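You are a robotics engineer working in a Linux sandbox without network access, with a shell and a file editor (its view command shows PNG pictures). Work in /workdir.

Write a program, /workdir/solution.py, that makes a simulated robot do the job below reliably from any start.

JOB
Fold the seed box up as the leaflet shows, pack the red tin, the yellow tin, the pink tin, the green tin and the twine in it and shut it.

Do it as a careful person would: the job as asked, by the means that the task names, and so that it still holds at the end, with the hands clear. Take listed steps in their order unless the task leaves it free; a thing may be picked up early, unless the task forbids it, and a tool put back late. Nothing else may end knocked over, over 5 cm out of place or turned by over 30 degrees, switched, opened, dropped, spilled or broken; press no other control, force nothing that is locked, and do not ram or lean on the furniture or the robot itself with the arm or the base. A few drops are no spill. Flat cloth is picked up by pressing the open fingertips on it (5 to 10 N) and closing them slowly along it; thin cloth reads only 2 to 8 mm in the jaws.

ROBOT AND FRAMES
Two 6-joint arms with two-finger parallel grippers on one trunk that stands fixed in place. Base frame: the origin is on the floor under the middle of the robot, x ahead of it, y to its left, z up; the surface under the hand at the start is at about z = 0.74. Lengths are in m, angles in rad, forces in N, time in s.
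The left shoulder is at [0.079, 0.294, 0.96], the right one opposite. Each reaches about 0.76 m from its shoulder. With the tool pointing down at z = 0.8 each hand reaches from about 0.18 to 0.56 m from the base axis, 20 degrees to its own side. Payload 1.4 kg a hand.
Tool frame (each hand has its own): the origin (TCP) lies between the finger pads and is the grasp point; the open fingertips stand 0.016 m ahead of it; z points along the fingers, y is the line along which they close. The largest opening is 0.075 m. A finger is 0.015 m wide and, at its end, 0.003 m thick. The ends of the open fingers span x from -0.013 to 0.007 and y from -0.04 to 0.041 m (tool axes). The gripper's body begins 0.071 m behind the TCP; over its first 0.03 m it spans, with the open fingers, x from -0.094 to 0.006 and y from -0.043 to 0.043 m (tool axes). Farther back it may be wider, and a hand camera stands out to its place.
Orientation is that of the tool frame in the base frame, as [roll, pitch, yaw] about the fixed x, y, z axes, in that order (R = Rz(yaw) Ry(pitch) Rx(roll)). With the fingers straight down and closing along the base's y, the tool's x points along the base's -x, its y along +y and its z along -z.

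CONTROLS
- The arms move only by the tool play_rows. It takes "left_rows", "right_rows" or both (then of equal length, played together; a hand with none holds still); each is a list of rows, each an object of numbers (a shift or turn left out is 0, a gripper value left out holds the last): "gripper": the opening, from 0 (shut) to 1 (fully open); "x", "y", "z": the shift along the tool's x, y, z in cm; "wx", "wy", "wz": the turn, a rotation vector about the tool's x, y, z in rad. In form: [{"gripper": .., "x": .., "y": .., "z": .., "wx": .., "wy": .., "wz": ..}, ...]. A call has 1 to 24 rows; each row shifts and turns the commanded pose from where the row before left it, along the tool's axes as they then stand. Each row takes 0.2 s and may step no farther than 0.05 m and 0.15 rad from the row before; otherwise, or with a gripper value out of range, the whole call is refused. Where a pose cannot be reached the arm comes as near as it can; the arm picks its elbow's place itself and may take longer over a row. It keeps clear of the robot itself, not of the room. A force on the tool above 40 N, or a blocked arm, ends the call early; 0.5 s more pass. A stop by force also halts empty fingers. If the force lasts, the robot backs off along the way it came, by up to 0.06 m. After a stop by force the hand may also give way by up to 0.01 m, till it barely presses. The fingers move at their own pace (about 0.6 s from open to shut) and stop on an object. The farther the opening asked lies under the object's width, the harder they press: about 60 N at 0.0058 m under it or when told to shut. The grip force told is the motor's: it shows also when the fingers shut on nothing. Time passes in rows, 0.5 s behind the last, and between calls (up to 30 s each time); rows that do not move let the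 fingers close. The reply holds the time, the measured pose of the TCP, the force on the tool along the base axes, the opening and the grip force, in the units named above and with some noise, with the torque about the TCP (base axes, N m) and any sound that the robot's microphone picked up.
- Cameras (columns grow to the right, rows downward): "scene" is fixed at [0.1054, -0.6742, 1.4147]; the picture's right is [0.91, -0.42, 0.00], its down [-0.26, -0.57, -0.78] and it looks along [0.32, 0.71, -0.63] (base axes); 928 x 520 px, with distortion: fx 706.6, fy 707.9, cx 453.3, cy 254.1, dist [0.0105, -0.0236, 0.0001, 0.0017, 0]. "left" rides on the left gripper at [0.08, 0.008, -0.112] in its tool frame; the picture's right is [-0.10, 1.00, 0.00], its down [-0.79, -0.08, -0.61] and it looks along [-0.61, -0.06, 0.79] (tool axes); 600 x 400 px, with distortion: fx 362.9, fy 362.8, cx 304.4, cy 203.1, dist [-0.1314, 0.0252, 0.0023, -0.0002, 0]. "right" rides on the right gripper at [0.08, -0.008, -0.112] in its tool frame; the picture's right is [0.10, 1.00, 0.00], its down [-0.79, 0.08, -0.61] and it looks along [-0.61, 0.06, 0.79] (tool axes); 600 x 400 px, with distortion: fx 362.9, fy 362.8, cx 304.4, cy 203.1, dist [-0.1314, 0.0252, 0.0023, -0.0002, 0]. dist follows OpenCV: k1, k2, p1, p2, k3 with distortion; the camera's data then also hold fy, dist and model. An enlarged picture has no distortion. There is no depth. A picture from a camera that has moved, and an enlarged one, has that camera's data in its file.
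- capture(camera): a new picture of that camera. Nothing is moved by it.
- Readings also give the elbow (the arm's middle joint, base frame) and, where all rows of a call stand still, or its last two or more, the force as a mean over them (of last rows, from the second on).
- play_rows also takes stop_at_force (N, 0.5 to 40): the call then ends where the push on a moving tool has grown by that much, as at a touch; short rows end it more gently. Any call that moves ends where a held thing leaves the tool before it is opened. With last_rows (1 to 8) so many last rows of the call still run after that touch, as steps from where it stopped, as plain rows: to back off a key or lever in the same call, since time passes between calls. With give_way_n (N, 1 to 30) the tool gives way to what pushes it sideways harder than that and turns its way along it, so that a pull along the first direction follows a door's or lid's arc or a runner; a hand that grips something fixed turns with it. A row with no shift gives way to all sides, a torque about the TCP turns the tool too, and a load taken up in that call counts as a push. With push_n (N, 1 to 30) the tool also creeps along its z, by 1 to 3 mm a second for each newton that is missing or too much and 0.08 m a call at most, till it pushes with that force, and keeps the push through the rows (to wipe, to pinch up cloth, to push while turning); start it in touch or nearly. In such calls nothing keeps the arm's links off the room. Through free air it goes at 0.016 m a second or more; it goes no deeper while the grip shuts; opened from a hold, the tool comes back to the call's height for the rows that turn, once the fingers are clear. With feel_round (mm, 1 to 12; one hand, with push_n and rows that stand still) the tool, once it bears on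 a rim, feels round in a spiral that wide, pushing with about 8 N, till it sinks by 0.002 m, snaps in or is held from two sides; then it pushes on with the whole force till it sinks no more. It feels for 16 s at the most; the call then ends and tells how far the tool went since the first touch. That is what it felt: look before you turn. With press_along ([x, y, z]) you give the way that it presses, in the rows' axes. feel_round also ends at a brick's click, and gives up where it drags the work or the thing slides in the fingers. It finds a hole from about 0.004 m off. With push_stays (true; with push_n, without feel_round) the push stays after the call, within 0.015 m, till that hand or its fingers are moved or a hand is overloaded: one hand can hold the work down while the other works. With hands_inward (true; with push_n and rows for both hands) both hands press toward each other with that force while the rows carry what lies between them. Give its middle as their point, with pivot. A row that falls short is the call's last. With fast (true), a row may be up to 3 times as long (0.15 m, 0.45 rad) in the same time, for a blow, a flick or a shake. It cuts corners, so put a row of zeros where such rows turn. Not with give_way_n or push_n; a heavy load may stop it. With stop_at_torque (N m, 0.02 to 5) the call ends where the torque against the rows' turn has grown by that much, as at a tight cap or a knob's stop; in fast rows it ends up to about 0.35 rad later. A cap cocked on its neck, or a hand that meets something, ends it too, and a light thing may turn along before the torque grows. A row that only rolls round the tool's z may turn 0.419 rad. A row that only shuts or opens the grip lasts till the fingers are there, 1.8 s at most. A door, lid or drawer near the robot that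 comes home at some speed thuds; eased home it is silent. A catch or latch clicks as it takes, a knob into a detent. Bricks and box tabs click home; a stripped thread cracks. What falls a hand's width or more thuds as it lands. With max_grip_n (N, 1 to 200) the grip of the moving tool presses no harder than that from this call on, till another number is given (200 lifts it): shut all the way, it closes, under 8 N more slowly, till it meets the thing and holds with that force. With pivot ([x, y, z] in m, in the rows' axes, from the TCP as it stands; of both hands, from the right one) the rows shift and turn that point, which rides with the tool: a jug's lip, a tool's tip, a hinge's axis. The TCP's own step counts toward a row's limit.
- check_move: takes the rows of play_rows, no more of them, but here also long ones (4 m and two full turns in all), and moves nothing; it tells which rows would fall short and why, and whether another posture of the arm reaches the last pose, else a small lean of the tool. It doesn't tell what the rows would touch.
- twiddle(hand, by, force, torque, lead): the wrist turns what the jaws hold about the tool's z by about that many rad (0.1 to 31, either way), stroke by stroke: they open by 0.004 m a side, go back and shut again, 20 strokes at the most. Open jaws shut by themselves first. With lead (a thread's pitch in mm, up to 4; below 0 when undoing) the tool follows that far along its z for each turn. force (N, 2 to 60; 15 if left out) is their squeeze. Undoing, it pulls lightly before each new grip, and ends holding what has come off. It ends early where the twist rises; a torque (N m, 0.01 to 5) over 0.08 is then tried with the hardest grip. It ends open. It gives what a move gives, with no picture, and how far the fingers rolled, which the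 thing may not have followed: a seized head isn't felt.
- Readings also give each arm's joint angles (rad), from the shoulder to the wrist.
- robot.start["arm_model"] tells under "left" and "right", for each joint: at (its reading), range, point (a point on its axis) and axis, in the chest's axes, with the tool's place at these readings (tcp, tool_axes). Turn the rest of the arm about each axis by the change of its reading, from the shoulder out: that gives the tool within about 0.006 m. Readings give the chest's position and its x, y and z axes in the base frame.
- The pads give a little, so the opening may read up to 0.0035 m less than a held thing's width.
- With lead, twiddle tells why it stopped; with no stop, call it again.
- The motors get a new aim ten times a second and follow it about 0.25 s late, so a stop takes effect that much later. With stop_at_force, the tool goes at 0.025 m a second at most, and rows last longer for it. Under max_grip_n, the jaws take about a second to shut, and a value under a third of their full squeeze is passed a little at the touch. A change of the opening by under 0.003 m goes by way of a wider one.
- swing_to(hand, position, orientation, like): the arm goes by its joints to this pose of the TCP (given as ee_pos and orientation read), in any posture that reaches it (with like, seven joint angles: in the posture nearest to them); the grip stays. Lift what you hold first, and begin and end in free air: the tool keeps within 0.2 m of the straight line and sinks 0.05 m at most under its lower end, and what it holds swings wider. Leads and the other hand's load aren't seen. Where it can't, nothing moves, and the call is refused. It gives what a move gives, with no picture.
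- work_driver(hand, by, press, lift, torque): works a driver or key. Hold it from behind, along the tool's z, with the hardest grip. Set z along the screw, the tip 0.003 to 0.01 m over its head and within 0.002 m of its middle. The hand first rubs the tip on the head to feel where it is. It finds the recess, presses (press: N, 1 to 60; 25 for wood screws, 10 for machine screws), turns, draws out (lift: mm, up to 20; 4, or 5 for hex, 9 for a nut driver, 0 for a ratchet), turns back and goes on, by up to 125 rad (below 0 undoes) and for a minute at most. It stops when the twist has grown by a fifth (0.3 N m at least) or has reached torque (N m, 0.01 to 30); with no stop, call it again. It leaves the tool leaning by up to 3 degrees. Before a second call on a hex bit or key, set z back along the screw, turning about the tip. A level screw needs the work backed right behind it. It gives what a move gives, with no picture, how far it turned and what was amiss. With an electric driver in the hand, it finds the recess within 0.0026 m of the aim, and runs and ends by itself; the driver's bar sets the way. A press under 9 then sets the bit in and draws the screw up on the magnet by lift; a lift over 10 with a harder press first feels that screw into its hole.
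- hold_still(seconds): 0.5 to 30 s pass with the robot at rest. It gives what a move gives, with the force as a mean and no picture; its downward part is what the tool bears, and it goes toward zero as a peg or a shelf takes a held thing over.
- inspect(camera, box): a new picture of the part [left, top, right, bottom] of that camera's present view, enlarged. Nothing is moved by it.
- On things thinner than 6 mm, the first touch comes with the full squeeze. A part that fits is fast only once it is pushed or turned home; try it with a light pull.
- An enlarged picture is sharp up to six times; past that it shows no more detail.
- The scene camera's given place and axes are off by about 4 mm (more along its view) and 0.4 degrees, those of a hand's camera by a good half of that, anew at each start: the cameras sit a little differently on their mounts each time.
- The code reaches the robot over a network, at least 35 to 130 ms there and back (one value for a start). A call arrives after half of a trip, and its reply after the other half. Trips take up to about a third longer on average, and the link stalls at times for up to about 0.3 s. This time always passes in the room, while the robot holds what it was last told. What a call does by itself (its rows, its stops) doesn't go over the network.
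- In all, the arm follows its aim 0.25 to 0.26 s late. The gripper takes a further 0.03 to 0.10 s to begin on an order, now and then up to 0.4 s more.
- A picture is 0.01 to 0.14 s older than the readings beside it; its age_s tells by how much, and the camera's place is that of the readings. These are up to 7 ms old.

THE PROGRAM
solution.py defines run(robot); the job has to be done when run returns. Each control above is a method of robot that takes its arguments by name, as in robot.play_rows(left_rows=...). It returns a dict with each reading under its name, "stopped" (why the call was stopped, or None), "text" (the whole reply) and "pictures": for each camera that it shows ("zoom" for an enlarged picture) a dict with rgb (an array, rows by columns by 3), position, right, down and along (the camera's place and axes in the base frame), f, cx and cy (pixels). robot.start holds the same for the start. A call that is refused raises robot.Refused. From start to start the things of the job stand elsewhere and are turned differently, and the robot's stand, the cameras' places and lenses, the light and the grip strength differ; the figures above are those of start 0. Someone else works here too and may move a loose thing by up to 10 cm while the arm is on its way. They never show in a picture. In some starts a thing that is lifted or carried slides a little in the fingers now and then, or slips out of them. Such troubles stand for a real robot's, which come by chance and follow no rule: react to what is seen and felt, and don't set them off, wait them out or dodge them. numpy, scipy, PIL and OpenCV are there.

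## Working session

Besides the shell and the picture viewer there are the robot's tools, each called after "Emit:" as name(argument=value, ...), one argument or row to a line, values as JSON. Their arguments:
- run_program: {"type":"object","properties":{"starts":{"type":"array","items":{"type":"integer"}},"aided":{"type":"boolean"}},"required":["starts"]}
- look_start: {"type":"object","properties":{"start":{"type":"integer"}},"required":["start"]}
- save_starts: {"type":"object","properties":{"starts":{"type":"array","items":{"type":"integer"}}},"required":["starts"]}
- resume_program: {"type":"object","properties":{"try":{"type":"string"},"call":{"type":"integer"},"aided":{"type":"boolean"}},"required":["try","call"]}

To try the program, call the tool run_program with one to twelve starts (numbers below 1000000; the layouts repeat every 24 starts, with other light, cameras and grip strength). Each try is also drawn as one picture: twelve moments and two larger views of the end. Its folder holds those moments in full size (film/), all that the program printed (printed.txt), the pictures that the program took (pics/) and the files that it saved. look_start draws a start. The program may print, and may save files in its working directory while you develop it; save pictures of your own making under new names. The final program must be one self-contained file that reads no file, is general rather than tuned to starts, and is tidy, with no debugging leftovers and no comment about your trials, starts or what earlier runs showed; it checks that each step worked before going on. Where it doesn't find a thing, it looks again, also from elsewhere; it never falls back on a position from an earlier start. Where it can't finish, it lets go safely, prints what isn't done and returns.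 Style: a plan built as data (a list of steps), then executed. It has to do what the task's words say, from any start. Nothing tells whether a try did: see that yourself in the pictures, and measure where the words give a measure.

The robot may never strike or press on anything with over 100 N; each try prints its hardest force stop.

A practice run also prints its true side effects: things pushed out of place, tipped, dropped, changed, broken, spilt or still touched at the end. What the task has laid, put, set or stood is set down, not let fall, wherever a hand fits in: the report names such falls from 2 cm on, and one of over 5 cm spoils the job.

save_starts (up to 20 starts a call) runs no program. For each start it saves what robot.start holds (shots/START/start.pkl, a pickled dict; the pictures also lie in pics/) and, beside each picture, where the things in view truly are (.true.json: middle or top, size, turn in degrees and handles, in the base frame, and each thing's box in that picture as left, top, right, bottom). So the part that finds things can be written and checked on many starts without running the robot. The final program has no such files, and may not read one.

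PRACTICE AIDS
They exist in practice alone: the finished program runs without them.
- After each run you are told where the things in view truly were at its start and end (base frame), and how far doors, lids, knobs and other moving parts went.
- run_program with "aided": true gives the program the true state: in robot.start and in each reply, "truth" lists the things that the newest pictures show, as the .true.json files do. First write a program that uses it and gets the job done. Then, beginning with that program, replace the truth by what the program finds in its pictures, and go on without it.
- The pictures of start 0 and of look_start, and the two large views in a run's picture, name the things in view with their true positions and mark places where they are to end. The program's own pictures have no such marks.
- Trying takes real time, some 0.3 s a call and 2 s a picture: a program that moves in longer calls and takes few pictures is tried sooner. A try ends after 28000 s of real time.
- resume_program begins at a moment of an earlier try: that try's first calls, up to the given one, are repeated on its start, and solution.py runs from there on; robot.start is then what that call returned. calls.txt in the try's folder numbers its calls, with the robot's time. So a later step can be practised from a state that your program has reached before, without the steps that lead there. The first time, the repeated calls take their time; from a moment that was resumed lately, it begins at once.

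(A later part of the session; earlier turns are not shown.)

```bash
cd /workdir; cat dev/mot.py; for s in 3 5 8 10; do echo $s; grep -n -B1 "== 19" runs/058_start$s/log.txt | head -3; done
```

```text
DOWN = np.diag([-1.0, 1.0, -1.0])
OPEN = 0.075
FRICTION = np.array([4.5, 13.5, 8.0, 4.5, 7.5, 7.5]) / 1000
STIFFNESS = np.array([80.0, 80.0, 80.0, 10.0, 10.0, 10.0])
PLAY = 0.0022
# An arm's errors: joint zeros, shift and tilt of its mount, shift and turn of its camera.
ERROR_SPREAD = np.array([0.035] * 6 + [0.01, 0.005, 0.004] + [0.01] * 2 + [0.0015] * 3 + [0.004] * 3)


class Trouble(Exception):
    """A step has not worked."""


class Short(Trouble):
    """The robot has not gone all the way, for its own sake."""


def attitude(yaw, pitch=0.0, roll=0.0):
    """Fingers down, pitched away from the camera, rolled along the closing line, then turned (degrees)."""
    y, p, r = np.radians([yaw, pitch, roll])
    return rz(y) @ rx(r) @ ry(-p) @ DOWN


def at_tip(R, tip):
    return pose(R, np.asarray(tip) - R @ TIP)


def between(A, B, s):
    R = A[:3, :3] @ from_rotvec(s * rotvec(A[:3, :3].T @ B[:3, :3]))
    return at_tip(R, (1 - s) * apply(A, TIP) + s * apply(B, TIP))


def as_row(step):
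    return dict(zip(('x', 'y', 'z', 'wx', 'wy', 'wz'), map(float, np.r_[100 * step[:3, 3], rotvec(step[:3, :3])])))


def read_pose(hand, reading):
    return pose(Rot.from_euler('xyz', reading[hand + '_orientation']).as_matrix(), reading[hand + '_ee_pos'])


def mount(hand, error):
    R = from_rotvec([error[9], error[10], 0.0])
    return pose(R, SHOULDER[hand] - R @ SHOULDER[hand] + error[6:9])


def wrist_sag(hand, q):
    points, axes, T = chain(hand, q)
    torque = np.sum(np.cross(apply(T, [-0.035, 0, -0.11]) - points, [0, 0, -9.0]) * axes, 1)
    return np.tanh(torque / 0.05) * [0, 0, 0, 0.004, 0.002, 0.004]


def true_pose(hand, q, side, error):
    return mount(hand, error) @ forward(hand, q + error[:6] + wrist_sag(hand, q) - PLAY * side)


def make_hand():
    """Balls (x, y, z, radius; tool frame, m) that cover the hand's body, and those of a finger from its pad outward."""
    body = [(x, y, -72, 15) for x in (-80, -56, -32, -8) for y in (-32, -11, 11, 32)]
    body += [(-44, 0, z, 33) for z in (-100, -130, -160)] + [(x, 0, -123, 11) for x in range(0, 70, 16)] + [(86, 0, -121, 22)]
    levels = ((13.5, -7, 2.5), (6, -14, 3), (-3, -22, 4), (-13, -31, 6), (-24, -42, 8), (-37, -56, 11), (-52, -90, 12))
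    finger = [(x, r, z, r) for z, edge, r in levels for x in np.linspace(6 - r, edge + r, 4)]
    return np.array(body) / 1000, np.array(finger) / 1000


BODY, FINGER = make_hand()
FINGER_BALLS = 2 * len(FINGER)


def balls(arm, q, width, as_read=False):
    """Centres and radii of balls that cover an arm: fingers first, then the hand's body, then the links."""
    error = 0 * arm.error if as_read else arm.error
    points, _, T = chain(arm.hand, q + error[:6])
    finger = FINGER + [0, width / 2, 0, 0]
    hand = np.vstack([finger, finger * [1, -1, 1, 1], BODY])
    links = [points[k] + s * (points[k + 1] - points[k]) for k in (1, 2) for s in np.linspace(0.2, 1, 5)] + [points[4]]
    centres = np.vstack([apply(T, hand[:, :3]), links])
    return apply(mount(arm.hand, error), centres), np.r_[hand[:, 3], [0.05] * 5 + [0.044] * 5 + [0.04]]


def gap_to_robot(shape):
    """The room between an arm and the plate and columns that the arms stand on, less the distance that the robot keeps."""
    centres, radii = shape
    plate = np.hypot(np.maximum(centres[:, 0] - 0.16, 0), np.maximum(centres[:, 2] - 0.85, 0)) - radii - 0.008
    columns = cdist(centres[:, :2], [place[:2] for place in SHOULDER.values()]).min(1) - radii - 0.07
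    return min(plate.min(), columns[:FINGER_BALLS + len(BODY)].min())


class Key:
    """Where a hand is to be: tool pose, opening (m), and the force (N, base axes) that a point of it is to push with."""

    def __init__(self, T, grip=None, push=(0, 0, 0), point=TIP, speed=0.15, by_joints=False, rest=0):
        self.T, self.grip, self.push, self.point = T, grip, np.array(push, float), np.array(point, float)
        self.speed, self.by_joints, self.rest = speed, by_joints, rest


class Arm:
    def __init__(self, hand, reading):
        self.hand = hand
        self.error = np.zeros(17)
        self.side, self.bias, self.push = np.zeros(6), np.zeros(6), np.zeros(3)
        self.point, self.in_doubt, self.daring = TIP, False, 1.0
        self.sent = read_pose(hand, reading)
        self.read(reading)
        self.aim = self.q.copy()
        self.grip = self.width

    def read(self, reading):
        self.q = solve_joints(self.hand, read_pose(self.hand, reading))[0]
        self.width = reading[self.hand + '_gripper_width']
        self.force = np.array(reading.get(self.hand + '_mean force', reading[self.hand + '_contact_force']))

    def restart(self, reading):
        self.sent, self.aim, self.push, self.bias = read_pose(self.hand, reading), self.q.copy(), np.zeros(3), np.zeros(6)

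    @property
    def T(self):
        return true_pose(self.hand, self.q, self.side, self.error)

    @property
    def tip(self):
        return apply(self.T, TIP)

    @property
    def goal(self):
        return true_pose(self.hand, self.aim, self.side, self.error)

    def needed(self):
        """The push that would bring the fingertips to their goal against what holds them now."""
        J = jacobian(self.hand, self.q, self.point)[:3]
        return self.push + np.linalg.solve(J / STIFFNESS @ J.T, apply(self.goal, self.point) - apply(self.T, self.point))

    def joints(self, T):
        q, room = solve_joints(self.hand, inverse(mount(self.hand, self.error)) @ T)
        q = q - self.error[:6]
        return q - wrist_sag(self.hand, q), min(room + 0.03, np.min(q - Q_LOW), np.min(Q_HIGH - q))

    def share(self, q, push, point, width):
        """How much of a push the soft joints can give before the arm counts as blocked or as aimed at the robot itself."""
        J = jacobian(self.hand, q, point)
        lead = J[:3].T @ push / STIFFNESS
        share = 1 / max(1, max(np.abs(lead).max() / 0.2, np.linalg.norm(J[:3] @ lead) / 0.107, np.linalg.norm(J[3:] @ lead) / 0.35) / self.daring)
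        while share * np.linalg.norm(push) > 3 and gap_to_robot(balls(self, q + share * lead, width, as_read=True)) < 0.003:
            share *= 0.93
        return share

    def row(self, q, push, grip):
        """The row that leads the joints to q, allowing for their friction and for the push."""
        self.side = np.clip(self.side + (q - self.aim - PLAY * self.side) / 0.004, -1, 1)
        self.aim, self.push = q + PLAY * self.side, push * self.share(q, push, self.point, self.width)
        lead = jacobian(self.hand, q, self.point)[:3].T @ self.push / STIFFNESS
        command = np.clip(self.aim + FRICTION * self.side + self.bias + lead, Q_LOW + 0.005, Q_HIGH - 0.005)
        T = forward(self.hand, command)
        step = inverse(self.sent) @ T
        shift, turn = step[:3, 3], rotvec(step[:3, :3])
        share = min(1.0, 0.0495 / max(np.linalg.norm(shift), 1e-9), 0.149 / max(np.linalg.norm(turn), 1e-9))
        step = pose(from_rotvec(turn * share), shift * share)
        self.sent, row = self.sent @ step, as_row(step)
        if grip is not None and abs(grip - self.grip) > 1e-6:
            self.grip = grip
            row['gripper'] = float(np.clip(grip / OPEN, 0, 1))
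        return row, {name: getattr(self, name) for name in ('sent', 'aim', 'side', 'push', 'point', 'grip')}


class Hands:
    def __init__(self, robot):
        self.robot = robot
        self.reading, self.heard = robot.start, ''
        self.arm = {h: Arm(h, robot.start) for h in HANDS}

    def __getitem__(self, hand):
        return self.arm[hand]

    def take(self, reply):
        self.reading = reply
        self.heard += ''.join(line for line in reply['text'].split('\n') if line.startswith('heard'))
        for arm in self.arm.values():
            arm.read(reply)

    def play(self, rows, loose=False, **options):
        """Plays rows; where they end early, the arms' commands are set back to what was played.

        With loose, card that slides out from between the fingers is no reason to end."""
        while any(rows.values()):
            reply = self.robot.play_rows(**{h + '_rows': [row for row, _ in r[:24]] for h, r in rows.items()}, **options)
            self.take(reply)
            played, trouble = 24, reply['stopped'] or ''.join(line for line in reply['text'].split('\n') if 'short by' in line)
            if trouble:
                last = re.search(r'row (\d+)', trouble)
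                played = int(last[1]) if last else 1
                for hand, part in rows.items():
                    vars(self[hand]).update(part[:played][-1][1], in_doubt=True)
                if not reply['stopped']:
                    raise Short(trouble)
                if not (loose and 'held thing' in trouble):
                    for hand, arm in self.arm.items():
                        arm.restart(reply)
                        arm.daring = max(0.7, arm.daring - 0.07 * ('blocked' in trouble and hand in trouble))
                    raise Trouble(trouble)
                self.resume(reply)
            rows = {h: r[played:] for h, r in rows.items()}

    def resume(self, reply):
        """Gives both arms back the commands that a stop has taken from them."""
        rows = {}
        for hand, arm in self.arm.items():
            poses = [between(read_pose(hand, reply), arm.sent, s) for s in np.linspace(0, 1, 5)]
            rows[hand] = [(as_row(inverse(A) @ B), {}) for A, B in zip(poses, poses[1:])]
        if DEV: print('RESUMED')
        self.play(rows, loose=True)

    def move(self, paths, **options):
        """Leads each hand through its keys; the hands pass their n-th keys together."""
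        for hand, path in paths.items():
            if min(self[hand].joints(key.T)[1] for key in path) < -0.01:
                raise Trouble(f'a pose is out of the {hand} arm\'s reach')
        rows = {h: [] for h in paths}
        for n in range(max(map(len, paths.values()))):
            keys = {h: path[min(n, len(path) - 1)] for h, path in paths.items()}
            legs = {h: self.leg(self[h], key) for h, key in keys.items()}
            count = max(c for c, _ in legs.values())
            rest = max(key.rest for key in keys.values())
            for h, key in keys.items():
                arm, grip, push, point = self[h], self[h].grip, self[h].push, self[h].point
                for k in range(count + rest):
                    s = min(1.0, (k + 1) / count)
                    width = None if key.grip is None else grip + s * (key.grip - grip)
                    if width is not None and s < 1 and min(abs(width - arm.grip), abs(width - key.grip)) < 0.0035:
                        width = None
                    arm.point = point + s * (key.point - point)
                    rows[h].append(arm.row(legs[h][1](s), push + s * (key.push - push), width))
        self.play(rows, **options)

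    def travel(self, hand, way):
        arm = self[hand]
        arm.bias = np.zeros(6)
        self.move({hand: [Key(true_pose(hand, q, 0, arm.error), speed=0.2, by_joints=True) for q in way]})
        if arm.in_doubt:
            arm.sent, arm.in_doubt = forward(hand, arm.q + FRICTION * arm.side), False
            self.move({hand: [Key(arm.goal, rest=1)]})

    @staticmethod
    def leg(arm, key):
        A, start = arm.goal, arm.aim - PLAY * arm.side
        end = arm.joints(key.T)[0]

        def joints(s):
            return start + s * (end - start) if key.by_joints else arm.joints(between(A, key.T, s))[0]
        poses = [forward(arm.hand, joints(s)) for s in np.linspace(0, 1, 5)]
        way = 4 * max(np.linalg.norm(P[:3, 3] - Q[:3, 3]) for P, Q in zip(poses, poses[1:]))
        turn = 4 * max(np.linalg.norm(rotvec(P[:3, :3].T @ Q[:3, :3])) for P, Q in zip(poses, poses[1:]))
        return max(1, int(np.ceil(max(way / min(0.2 * key.speed, 0.042), turn / min(1.6 * key.speed, 0.13)) - 0.05))), joints

    def settle(self, hands, within=0.0012, tries=3):
        """Works off what the joints' friction has left of the way; only for hands that touch nothing."""
        for _ in range(tries):
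            rows = {}
            for arm in map(self.arm.get, hands):
                if np.linalg.norm(apply(arm.goal, TIP) - arm.tip) > within:
                    miss, side = arm.aim - arm.q, arm.side.copy()
                    turned = (miss * side < 0) & (np.abs(miss) > 0.003)
                    arm.bias = np.clip(arm.bias + np.where(turned, 0.6, 1.0) * miss, -0.03, 0.03)
                    target = arm.aim - PLAY * side
                    arm.side = np.where(turned, np.sign(miss), side)
                    arm.aim = target + PLAY * arm.side
                    rows[arm.hand] = [arm.row(target, arm.push, None)]
            if not rows:
                break
            self.play(rows)
3
420--- call 619 t 1157 cpu 2
421:== 19 lid over and flap tucked in
5
388--- call 560 t 1077 cpu 3
389:== 19 lid over and flap tucked in
8
485--- call 715 t 1324 cpu 3
486:== 19 lid over and flap tucked in
10
425--- call 624 t 1185 cpu 3
426:== 19 lid over and flap tucked in
```

Emit:
resume_program(
  try="058_start5",
  call=560,
  aided=true,
)

```text
start 5: the program ran to its end; ended at 1811 s after 83 calls; force stops 0; side effects: none; picture: runs/060_start5/film.png
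truly, at the start (base frame, m): seed box middle [0.358, 0.067, 0.741], turned 172.0 degrees; red tin middle [0.574, -0.141, 0.755], turned 143.0 degrees; seed box inside top [0.357, 0.065, 0.743], turned 172.0 degrees; yellow tin middle [0.582, -0.076, 0.755], turned 160.0 degrees; pink tin middle [0.59, -0.01, 0.755], turned 177.0 degrees; green tin middle [0.598, 0.055, 0.755], turned -166.0 degrees; twine middle [0.606, 0.121, 0.756], turned 83.0 degrees; seed box front wall middle [0.371, 0.168, 0.741], turned to -0.0 degrees (shut 90.0, open 0.0); seed box wall top middle [0.375, 0.197, 0.741], turned to -0.0 degrees (shut 90.0, open 0.0); seed box inner wall middle [0.379, 0.225, 0.741], turned to -0.0 degrees (shut 90.0, open 0.0); seed box right front ear middle [0.25, 0.185, 0.741], turned to -0.0 degrees (shut 90.0, open 0.0); red sock middle [0.314, -0.519, 0.767]; seed box left front ear middle [0.492, 0.153, 0.741], turned to -0.0 degrees (shut 90.0, open 0.0); seed box right side middle [0.237, 0.083, 0.741], turned to 0.0 degrees (shut 90.0, open 0.0); dark wooden tray middle [0.378, -0.515, 0.76], turned -90.0 degrees; seed box left side middle [0.479, 0.051, 0.741], turned to 0.0 degrees (shut 90.0, open 0.0)
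truly, at the end (base frame, m): seed box middle [0.356, 0.07, 0.741], turned 173.0 degrees; red tin middle [0.322, 0.123, 0.753], turned 124.0 degrees; seed box inside top [0.356, 0.069, 0.743], turned 173.0 degrees; yellow tin middle [0.428, 0.12, 0.753], turned 127.0 degrees; pink tin middle [0.325, 0.075, 0.753], turned 60.0 degrees; green tin middle [0.43, 0.07, 0.753], turned -174.0 degrees; twine middle [0.377, 0.097, 0.754], turned 67.0 degrees; seed box lid middle [0.333, -0.128, 0.742], turned to -0.0 degrees (shut 90.0, open 0.0); seed box right lid wing middle [0.222, -0.118, 0.742], turned to 0.4 degrees (shut 90.0, open 0.0); seed box back wall middle [0.344, -0.031, 0.741], turned to 0.0 degrees (shut 90.0, open 0.0); seed box right back ear middle [0.223, -0.016, 0.742], turned to 0.1 degrees (shut 90.0, open 0.0); seed box lid flap middle [0.322, -0.219, 0.742], turned to 0.0 degrees (shut 90.0, open 0.0); seed box left lid wing middle [0.443, -0.144, 0.742], turned to 0.2 degrees (shut 90.0, open 0.0); red sock middle [0.314, -0.519, 0.767]; seed box right side middle [0.235, 0.085, 0.742], turned to 0.1 degrees (shut 90.0, open 0.0); seed box left back ear middle [0.465, -0.045, 0.742], turned to 0.0 degrees (shut 90.0, open 0.0)
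truly, parts that move: seed box front wall turns from 90 (shut) to 0 (open) degrees: -0 at the start, -0.1 to -0 on the way, 0 at the end; seed box wall top turns from 90 (shut) to 0 (open) degrees: -0 at the start, -0 to 0.6 on the way, 0.4 at the end; seed box inner wall turns from 90 (shut) to 0 (open) degrees: -0 at the start, -0 to -0 on the way, -0 at the end; seed box right front ear turns from 90 (shut) to 0 (open) degrees: -0 at the start, -0 to 0.1 on the way, 0 at the end; seed box left front ear turns from 90 (shut) to 0 (open) degrees: -0 at the start, -0 to -0 on the way, -0 at the end; seed box right side turns from 90 (shut) to 0 (open) degrees: 0 at the start, 0 to 0.1 on the way, 0.1 at the end; seed box left side turns from 90 (shut) to 0 (open) degrees: 0 at the start, 0 to 5.3 on the way, 0.9 at the end; seed box right back ear turns from 90 (shut) to 0 (open) degrees: 0 at the start, 0 to 0.1 on the way, 0.1 at the end
```

View /workdir/runs/060_start5/film.png

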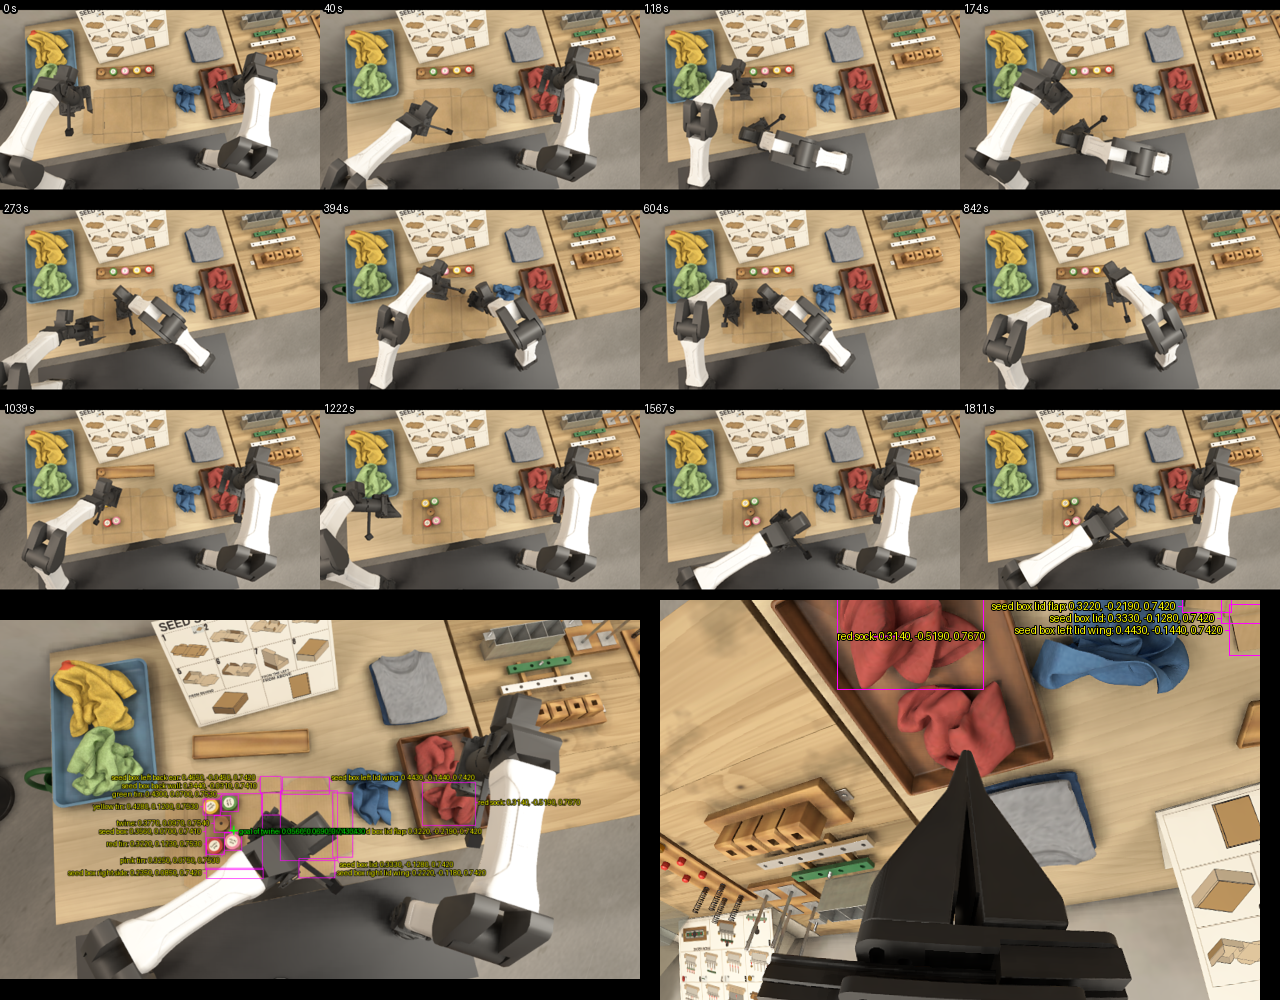

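```bash
cd /workdir; head -50 runs/060_start5/log.txt | cut -c1-260; ls runs/060_start5 | head -30; head -5 runs/060_start5/calls.txt | cut -c1-200; tail -3 runs/058_start5/calls.txt | cut -c1-200; grep -n "^560\|^ *560" runs/058_start5/calls.txt | cut -c1-200
```

```text
resume /workdir/runs/058_start5/ck_19_1077.3.pkl 1073.8
== 19 lid over and flap tucked in
  view 0  share 0.54 score -79 lead 69 doubt 3.3 {}
  view 1  share 0.44 score -344 lead 11 doubt 1.7 {}
  view 2  share 0.44 score -471 lead 106 doubt 1.3 {}
  view 0 wide share 0.62 score -28 lead 5 doubt 2.3 {}
  view 1 wide share 0.54 score -178 lead 156 doubt 1.6 {}
  view 2 wide share 0.56 score -270 lead 238 doubt 1.3 {}
  view 0 wide share 0.59 score -57 lead 43 doubt 2.3 {}
  view 1 wide share 0.58 score -136 lead 5 doubt 1.6 {}
  view 2 wide share 0.60 score -182 lead 127 doubt 1.3 {}
TROUBLE [<2036 in shut>, <1482 in look>, <1219 in look>] the box does not look as expected | box 356 70 -7
  view 0  share 0.60 score -11 lead 31 doubt 2.5 {'back': 20, 'lid': 49, 'flap': 64}
  view 1  share 0.56 score -65 lead 12 doubt 1.7 {'back': 37, 'lid': 13, 'flap': 84}
  view 2  share 0.49 score -108 lead 13 doubt 1.4 {'back': 40, 'lid': 7, 'flap': 85}
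  view 0 wide share 0.58 score -35 lead 7 doubt 2.8 {'back': 34, 'lid': 26, 'flap': 77}
  view 1 wide share 0.59 score -171 lead 82 doubt 1.9 {'back': 8, 'lid': 16, 'flap': 68}
  view 2 wide share 0.53 score -387 lead 63 doubt 1.6 {'back': 7, 'lid': 18, 'flap': 68}
  view 0 wide share 0.60 score -62 lead 4 doubt 2.8 {'back': 31, 'lid': 48, 'flap': 33}
  view 1 wide share 0.55 score -215 lead 33 doubt 2.0 {'back': 22, 'lid': 58, 'flap': 120}
  view 2 wide share 0.56 score -350 lead 17 doubt 1.7 {'back': -4, 'lid': 8, 'flap': 102}
TROUBLE [<1681 in recover>, <1482 in look>, <1219 in look>] the box does not look as expected | 
  view 0  share 0.54 score -51 lead 26 doubt 2.4 {'back': 38, 'lid': 17, 'flap': 78}
  view 1  share 0.46 score -224 lead 8 doubt 1.7 {'back': 27, 'lid': 36, 'flap': 35}
  view 2  share 0.47 score -347 lead 11 doubt 1.4 {'back': 41, 'lid': 8, 'flap': 109}
  view 0 wide share 0.58 score -80 lead 2 doubt 3.1 {'back': 8, 'lid': 7, 'flap': 77}
  view 1 wide share 0.50 score -337 lead 9 doubt 2.0 {'back': 2, 'lid': 20, 'flap': 62}
  view 2 wide share 0.54 score -350 lead 0 doubt 1.6 {'back': 23, 'lid': 60, 'flap': 22}
  view 0 wide share 0.59 score -85 lead 26 doubt 2.9 {'back': 25, 'lid': 21, 'flap': 78}
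  view 1 wide share 0.53 score -316 lead 18 doubt 2.0 {'back': 45, 'lid': -3, 'flap': 74}
  view 2 wide share 0.58 score -273 lead 191 doubt 1.6 {'back': 6, 'lid': -3, 'flap': 69}
TROUBLE [<1681 in recover>, <1482 in look>, <1219 in look>] the box does not look as expected | 
  view 0  share 0.53 score -54 lead 5 doubt 2.6 {'back': 49, 'lid': 20, 'flap': 59}
  view 1  share 0.53 score -136 lead 48 doubt 1.8 {'back': 34, 'lid': 35, 'flap': 62}
  view 2  share 0.45 score -460 lead 37 doubt 1.4 {'back': 23, 'lid': 26, 'flap': 70}
  view 0 wide share 0.55 score -99 lead 16 doubt 2.7 {'back': 33, 'lid': 38, 'flap': 93}
  view 1 wide share 0.57 score -188 lead 23 doubt 2.0 {'back': 21, 'lid': 4, 'flap': 39}
  view 2 wide share 0.51 score -311 lead 5 doubt 1.6 {'back': 44, 'lid': -2, 'flap': 10}
  view 0 wide share 0.55 score -124 lead 47 doubt 2.7 {'back': 8, 'lid': 19, 'flap': 65}
  view 1 wide share 0.51 score -286 lead 14 doubt 1.9 {'back': 49, 'lid': 24, 'flap': 54}
  view 2 wide share 0.52 score -382 lead 49 doubt 1.6 {'back': 27, 'lid': 49, 'flap': 116}
TROUBLE [<1681 in recover>, <1482 in look>, <1219 in look>] the box does not look as expected | 
GIVEN UP
calls.txt
film
film.png
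log.txt
pics
printed.txt
solution.py
v000.pkl
v001.pkl
v002.pkl
v003.pkl
v004.pkl
v005.pkl
v006.pkl
v007.pkl
v008.pkl
v009.pkl
v010.pkl
v011.pkl
v012.pkl
v013.pkl
v014.pkl
v015.pkl
v016.pkl
v017.pkl
v018.pkl
v019.pkl
v020.pkl
v021.pkl
v022.pkl
1 1.2 s play_rows
2 2.6 s play_rows
3 2.7 s capture
4 8.3 s play_rows
5 12.6 s play_rows
760 1545.1 s play_rows
761 1545.1 s capture
762 1551.0 s inspect
560:560 1077.3 s hold_still
```

Emit:
resume_program(
  try="058_start3",
  call=619,
  aided=true,
)

```text
start 3: the program ran to its end; ended at 1174 s after 19 calls; force stops 0; side effects: none; picture: runs/061_start3/film.png
truly, at the start (base frame, m): seed box middle [0.305, -0.009, 0.742], turned 180.0 degrees; red tin middle [0.553, -0.126, 0.755], turned 143.0 degrees; seed box inside top [0.305, -0.011, 0.743], turned 180.0 degrees; yellow tin middle [0.561, -0.061, 0.755], turned 160.0 degrees; pink tin middle [0.569, 0.005, 0.755], turned 177.0 degrees; green tin middle [0.577, 0.07, 0.755], turned -166.0 degrees; twine middle [0.585, 0.136, 0.756], turned 83.0 degrees; seed box back wall middle [0.305, -0.112, 0.742], turned to 0.0 degrees (shut 90.0, open 0.0); seed box wall top middle [0.305, 0.122, 0.742], turned to 0.0 degrees (shut 90.0, open 0.0); seed box front wall middle [0.305, 0.093, 0.742], turned to -0.0 degrees (shut 90.0, open 0.0); seed box inner wall middle [0.305, 0.15, 0.742], turned to 0.0 degrees (shut 90.0, open 0.0); seed box lid middle [0.305, -0.209, 0.742], turned to 0.5 degrees (shut 90.0, open 0.0); seed box left front ear middle [0.427, 0.093, 0.742], turned to -0.0 degrees (shut 90.0, open 0.0); seed box left back ear middle [0.427, -0.111, 0.742], turned to 0.1 degrees (shut 90.0, open 0.0); seed box right back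 ear middle [0.183, -0.111, 0.741], turned to 0.0 degrees (shut 90.0, open 0.0); seed box left lid wing middle [0.416, -0.212, 0.742], turned to -0.0 degrees (shut 90.0, open 0.0)
truly, at the end (base frame, m): seed box middle [0.367, 0.035, 0.741], turned 178.0 degrees; red tin middle [0.534, -0.117, 0.755], turned 139.0 degrees; seed box inside top [0.366, 0.033, 0.743], turned 178.0 degrees; yellow tin middle [0.546, -0.052, 0.755], turned 156.0 degrees; pink tin middle [0.559, 0.012, 0.755], turned 173.0 degrees; green tin middle [0.571, 0.077, 0.755], turned -170.0 degrees; twine middle [0.584, 0.142, 0.756], turned 79.0 degrees; seed box inner wall middle [0.369, 0.135, 0.798], turned to 67.0 degrees (shut 90.0, open 0.0); red sock middle [0.397, -0.565, 0.765]; seed box wall top middle [0.37, 0.152, 0.777], turned to 29.8 degrees (shut 90.0, open 0.0); red sock middle [0.264, -0.569, 0.767]; dark wooden tray middle [0.328, -0.565, 0.76], turned -90.0 degrees; hand towel middle [0.36, -0.351, 0.758]; seed box right side middle [0.265, 0.038, 0.767], turned to 78.6 degrees (shut 90.0, open 0.0); seed box front wall middle [0.369, 0.131, 0.758], turned to 39.8 degrees (shut 90.0, open 0.0); seed box left front ear middle [0.441, 0.108, 0.772], turned to 85.7 degrees (shut 90.0, open 0.0)
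truly, parts that move: seed box back wall turns from 90 (shut) to 0 (open) degrees: 0 at the start, -3.1 to 1.3 on the way, 0 at the end; seed box wall top turns from 90 (shut) to 0 (open) degrees: 0 at the start, -0.9 to 58 on the way, 29.8 at the end; seed box front wall turns from 90 (shut) to 0 (open) degrees: -0 at the start, -4.8 to 93.3 on the way, 39.8 at the end; seed box inner wall turns from 90 (shut) to 0 (open) degrees: 0 at the start, -0.6 to 124.6 on the way, 67 at the end; seed box lid turns from 90 (shut) to 0 (open) degrees: 0.5 at the start, -0.2 to 2.5 on the way, -0 at the end; seed box left front ear turns from 90 (shut) to 0 (open) degrees: -0 at the start, -1.1 to 151.8 on the way, 85.7 at the end; seed box left back ear turns from 90 (shut) to 0 (open) degrees: 0.1 at the start, -1.1 to 151.5 on the way, 88.6 at the end; seed box right back ear turns from 90 (shut) to 0 (open) degrees: 0 at the start, 0 to 151.4 on the way, 88.3 at the end
```

```bash
cd /workdir; cut -c1-200 runs/061_start3/log.txt | head -90
```

```text
resume /workdir/runs/058_start3/ck_19_1157.0.pkl 1145.2
== 19 lid over and flap tucked in
  view 0  share 0.75 score 36 lead 3 doubt 4.4 {}
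  view 1  share 0.71 score 47 lead 47 doubt 1.9 {}
  view 2  share 0.81 score 283 lead 283 doubt 1.5 {}
look v2 err 3 -0 2 FS:84/79 back:9/0 FW:102/0 lid:10/-0 inner:94/67 FFE:92/86 | box 367 35 -2 FBE=89 FS=79 NBE=88 inner=67 FFE=86
TROUBLE [<2036 in shut>, <1482 in look>, <1220 in look>] the box has shifted | 
TROUBLE [<1679 in recover>, <640 in go>, <466 in travel>] left hand out of reach, approached as far as the arm can: row 2 (row 2: joint 5 at its end (1 is at the shoulder); short by 0.007 m and 0.017 
TROUBLE [<1679 in recover>, <640 in go>, <466 in travel>] left hand out of reach, approached as far as the arm can: row 1 (row 1: joint 5 at its end (1 is at the shoulder); short by 0.035 m and 0.105 
TROUBLE [<1679 in recover>, <640 in go>, <466 in travel>] left hand out of reach, approached as far as the arm can: row 1 (row 1: joint 5, 6 at its end (1 is at the shoulder); short by 0.031 m and 0.0
TROUBLE [<1679 in recover>, <640 in go>, <466 in travel>] left hand out of reach, approached as far as the arm can: row 1 (row 1: joint 5, 6 at its end (1 is at the shoulder); short by 0.033 m and 0.0
GIVEN UP
```

```bash
cd /workdir; cat dev/dry.py dev/fake.py dev/fakehook.py dev/off.py dev/drysum.py; cat dev/world.py
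```

```text
exec(open('/workdir/dev/off.py').read())
import time
maps=pickle.load(open('/workdir/dev/maps.pkl','rb'))
def rep(*a): pass
def snap(*a): pass
def report_good(*a): pass
def play(self,rows,**o):
    for h in rows: a=self[h]; a.q=a.aim.copy(); a.width=max(a.grip,getattr(self,'held',0) if o.get('max_grip_n')==40 or a.width>0.035 and a.grip==0 and getattr(self,'held',0) else 0)
    self.heard+='click'
Hands.play=play; Job.wait=lambda s,t:None
def look(s,h,e=None,back=True): s.world.fold.update({k:v+(3 if 'side' in k and v==70 else 16 if 'wing' in k else 5 if k in('back','lid') and v<10 else 0) for k,v in (e or {}).items()})
Job.look=look; Eyes.picture=lambda s,h:None; Eyes.track=lambda *a,**k:None
def spot(v,n,f,r): return np.array(f),1
Eyes.sight=lambda s,h,n,f,b:np.array(f)
for s in map(int,sys.argv[1:]):
    J=load(f'054_start{s}/ck_1*'); H,feet=maps[s]; J.world.furnish(H); J.world.goods=dict(zip(GOODS,feet)); J.world.packed={}; print('#####',s)
    for title,step,*args in PLAN[1:int(os.environ.get('U',99))]:
        t0=time.process_time(); J.hands.held=0.041*(step is Job.pack)
        try: print(title[:14],end=': '); step(J,*args)
        except Trouble as e: print('TROUBLE',e,[(f.name,f.line[:90]) for f in traceback.extract_tb(e.__traceback__)[2:-1]]); J.hold=None
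import sys; sys.path.insert(0,'/workdir/dev')
import dv, numpy as np
from dv import *
class Fake:
    """Moves exactly as told; for catching slips of the pen and poses out of reach."""
    Refused=type('Refused',(Exception,),{})
    def __init__(s,i):
        s.start=dv.start(i); s.start['truth']=list(dv.truth(i).values()); s.r=dict(s.start); s.n=0
        s.T={h:pose(Rot.from_euler('xyz',s.r[h+'_orientation']).as_matrix(),s.r[h+'_ee_pos']) for h in HANDS}
    def play_rows(s,**k):
        s.r=dict(s.r); s.n+=1
        for h in HANDS:
            for row in k.get(h+'_rows',[]):
                s.T[h]=s.T[h]@pose(from_rotvec([row.get(a,0) for a in('wx','wy','wz')]),[row.get(a,0)/100 for a in 'xyz'])
                if 'gripper' in row: s.r[h+'_gripper_width']=max(row['gripper']*.075,0.055 if k.get('max_grip_n')==4 else 0)
            s.r[h+'_ee_pos']=s.T[h][:3,3].tolist(); s.r[h+'_orientation']=Rot.from_matrix(s.T[h][:3,:3]).as_euler('xyz').tolist()
        s.r['time_s']+=0.6+0.2*max(len(k.get(h+'_rows',[])) for h in HANDS); return s.r
    def hold_still(s,seconds): return s.r
    def capture(s,camera): return s.r
    def inspect(s,camera,box): return dict(pictures={'zoom':s.start['pictures'][camera]})
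if __name__=='__main__':
    os.makedirs('/tmp/f',exist_ok=True); os.chdir('/tmp/f'); os.system('rm -f *.pkl'); g={}; exec(compile(open('/workdir/solution.py').read(),'solution.py','exec'),g)
    g['keep']=lambda *a:None; g['rep']=lambda *a:None; g['pickle']=type('P',(),{'dump':lambda *a:None})
    def survey(J): J.world.box=g['true_box'](J.hands.reading)
    g['Job'].survey=survey
    exec(open('/workdir/dev/fakehook.py').read(),g)
    for i in sys.argv[1:]:
        f=Fake(int(i)); g['print']('#### start',i); g['run'](f)
    os.system('cat log.txt')
def _look(J,hand,*a,**k): pass
Job.look=_look
def _wrap(step,after):
    f=getattr(Job,step)
    def g(J,*a): r=f(J,*a); after(J,*a); return r
    setattr(Job,step,g)
def _name(c): return [k for k,p in PANELS.items() if np.allclose(np.cross(UP,p[2]),c.local[:3,0]) and abs((p[1]-c.local[:3,3])@c.local[:3,0])<1e-6 and not k.endswith(' ear')][0]
def _set(J,**k): J.world.fold.update(k)
_wrap('lift_edge',lambda J,c,*a:_set(J,**{c.name:10}))
_wrap('bend',lambda J,c,*a:_set(J,**{c.name:79 if c.name!='front' else 30}))
_wrap('engage',lambda J,c,*a:a and _set(J,inner=42))
_wrap('ear',lambda J,n:_set(J,**{n:77}))
_wrap('front',lambda J:_set(J,front=90,top=90,inner=90,**{k:90 for k in('far side','near side','far front ear','near front ear')}))
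import os,sys,pickle,glob,builtins
os.makedirs('/tmp/f',exist_ok=True); os.chdir('/tmp/f')
exec(compile(open('/workdir/solution.py').read(),'solution.py','exec'),globals())
print=builtins.print
def load(pattern):
    c=pickle.load(open(sorted(glob.glob('/workdir/runs/'+pattern))[-1],'rb'))
    R=type('R',(),dict(start=c['start'],Refused=Exception)); J=Job(R)
    for h in HANDS: vars(J.hands[h]).update(c['arms'][h])
    vars(J.world).update(c['world']); J.world.clutter=np.asarray(J.world.clutter,np.float32); return J
import re
for blk in open('/tmp/d.txt').read().split('#####')[1:]:
    L=blk.split('\n'); out=[L[0]]
    for l in L[1:]:
        m=re.search(r'arrange (\S+) [\[(].(\w)',l)
        if m: out.append(f"{''.join(w[0] for w in l.split(':')[0].split()[:2])}:{m[2].upper()}{1000*float(m[1]):.0f}")
        m=re.search(r'place (.*)',l)
        if m: out.append(m[1])
        m=re.search(r'carry .*?(\S+) (\w)(eft|ight) \[\s*\S+\s+(\d+)\.\] .*\[(.*)\]',l)
        if m: out.append(f"{m[2].upper()}{m[4]}{'m' if m[5].split()[0]=='0.' else ''}/{float(m[1]):.0f}")
        if 'TROUBLE' in l or 'Error' in l: out.append('!!'+l)
    print(*out)
def gap_between(first, second):
    return np.min(cdist(first[0], second[0]) - first[1][:, None] - second[1])


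def gap_between_arms(first, second):
    """The room between two arms, less the distance that the robot itself keeps round its links."""
    links = first[1][:, None] > 0.035, second[1] > 0.035
    return np.min(cdist(first[0], second[0]) - first[1][:, None] - second[1] - np.where(links[0] | links[1], 0.05, 0.005))


def make_edges(outline):
    along = np.roll(outline, -1, 0) - outline
    normals = np.c_[along[:, 1], -along[:, 0]] / np.linalg.norm(along, axis=1)[:, None]
    return normals, np.sum(normals * outline, 1)


EDGES = {name: make_edges(panel[3]) for name, panel in PANELS.items()}


def beyond_outline(name, points):
    normals, offsets = EDGES[name]
    return np.max(points[..., :2] @ normals.T - offsets, -1)


CELL = 0.005
GRID = np.stack(np.meshgrid(np.arange(0.1, 0.9, CELL), np.arange(-0.6, 0.7, CELL), [TABLE], indexing='ij'), -1)[:, :, 0]


class World:
    """What is known of the box and of what else stands on the table."""

    def __init__(self):
        self.box = box_frame(0.33, 0.1, 0)
        self.fold = dict.fromkeys(PANELS, 0.0)
        self.goods, self.packed = {}, {}
        self.clutter = np.ones((2, 2, 2))

    def frames(self, **changes):
        return panel_frames(self.box, {k: np.radians(changes.get(k, a)) for k, a in self.fold.items()})

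    def feet(self):
        return {**self.goods, **{name: apply(self.box, place) for name, place in self.packed.items()}}

    def gap_to_box(self, shape, frames):
        centres, radii = shape
        gap = 1.0
        for name, F in frames.items():
            local = apply(inverse(F), centres)
            gap = min(gap, np.min(np.hypot(np.maximum(beyond_outline(name, local), 0), local[:, 2]) - radii))
        return gap - CARD / 2

    def gap_to_room(self, shape, picking=False):
        centres, radii = shape
        table = (centres[:, 2] - radii)[FINGER_BALLS:] - TABLE
        return min(gap_to_robot(shape), table.min(), np.min((self.to_clutter(centres) - radii)[FINGER_BALLS * picking:]))

    def furnish(self, heights):
        solid = heights[..., None] > CELL * np.arange(80)
        self.clutter = (ndi.distance_transform_edt(~solid) * CELL).astype(np.float32)

    def to_clutter(self, points):
        return ndi.map_coordinates(self.clutter, np.moveaxis((points - GRID[0, 0]) / CELL, -1, 0), order=1, mode='nearest')


def resting_joints(hand):
    return np.array([0.7 if hand == 'left' else -0.5, 0.05, 0.05, 1.3, 0.0, 0.0])


class Router:
    """Finds ways through free air for the arms."""

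    def __init__(self, hands, world):
        self.hands, self.world = hands, world

    def gap(self, arm, q, frames, other):
        shape = balls(arm, q, arm.width)
        return min(self.world.gap_to_box(shape, frames), self.world.gap_to_room(shape), gap_between_arms(shape, other),
                   np.min(shape[0][:, 2] - shape[1]) - TABLE)

    def way(self, hand, start, end, other_joints):
        """Joint places that lead an arm from start to end, clear of everything; None if none is found."""
        arm, partner = self.hands[hand], self.hands[other_hand(hand)]
        frames, other = self.world.frames(), balls(partner, other_joints, partner.width)
        ends = [(forward(hand, q), self.gap(arm, q, frames, other)) for q in (start, end)]
        if gap_between_arms(balls(arm, end, arm.width), other) < 0:
            return None

        def free(a, b):
            for s in sorted(np.linspace(0, 1, 3 + int(np.abs((b - a) * [3, 3, 3, 2, 2, 1]).max() / 0.08)), key=lambda s: abs(s - 0.5)):
                q = a + s * (b - a)
                place = forward(hand, q)[:3, 3]
                need = min([0.03] + [gap - 0.002 + 0.15 * np.linalg.norm(place - T[:3, 3]) for T, gap in ends])
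                if self.gap(arm, q, frames, other) < need:
                    return False
            return True

        def raised(q, height):
            T = forward(hand, q)
            inward = (SHOULDER[hand] - T[:3, 3]) * [1, 1, 0]
            for share in (0, 0.1, 0.2):
                joints, room = solve_joints(hand, pose(T[:3, :3], T[:3, 3] + height * UP + share * inward))
                if room > 0:
                    return joints
            return q
        if free(start, end):
            return [end]
        lifts = [(raised(start, h), raised(end, h)) for h in (0.04, 0.09, 0.16)]
        for a, b in lifts:
            for places in ([b], [a], [a, b]):
                if all(map(free, [start] + places, places + [end])):
                    return places + [end]
        outs = [a for a, _ in lifts if free(start, a)][-1:]
        ins = [b for _, b in lifts if free(b, end)][-1:]
        chance = np.random.default_rng(0)
        for n in range(80):
            via = (start + end) / 2 + chance.random() * (resting_joints(hand) - (start + end) / 2) + chance.normal(0, 0.3, 6)
            via = np.clip(via, Q_LOW + 0.2, Q_HIGH - 0.2)
            if solve_joints(hand, forward(hand, via))[1] > 0.1 and self.gap(arm, via, frames, other) > 0.03:
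                a, b = (outs if n % 2 else []), (ins if n % 4 < 2 else [])
                if free(([start] + a)[-1], via) and free(via, (b + [end])[0]):
                    return a + [via] + b + [end]
        return None

    def go(self, **targets):
        """Brings hands to poses (None: to rest), one after the other; a hand without a target steps aside if need be."""
        goals = {h: resting_joints(h) if T is None else self.hands[h].joints(T)[0] for h, T in targets.items()}
        moves = list(goals.items())
        rests = [(h, resting_joints(h)) for h in HANDS]
        orders = [moves, moves[::-1]] + [[r] + m for r in rests for m in (moves, moves[::-1])] + [rests + moves, rests[::-1] + moves]
        for order in orders:
            places, legs = {h: self.hands[h].aim for h in HANDS}, []
            for hand, q in order:
                if np.abs(q - places[hand]).max() > 0.01:
                    legs.append((hand, self.way(hand, places[hand], q, places[other_hand(hand)])))
                    places[hand] = q
                    if legs[-1][1] is None:
                        break
            else:
                for hand, way in legs:
                    self.hands.travel(hand, way)
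                return
        raise Trouble('no free way for the arms')
```

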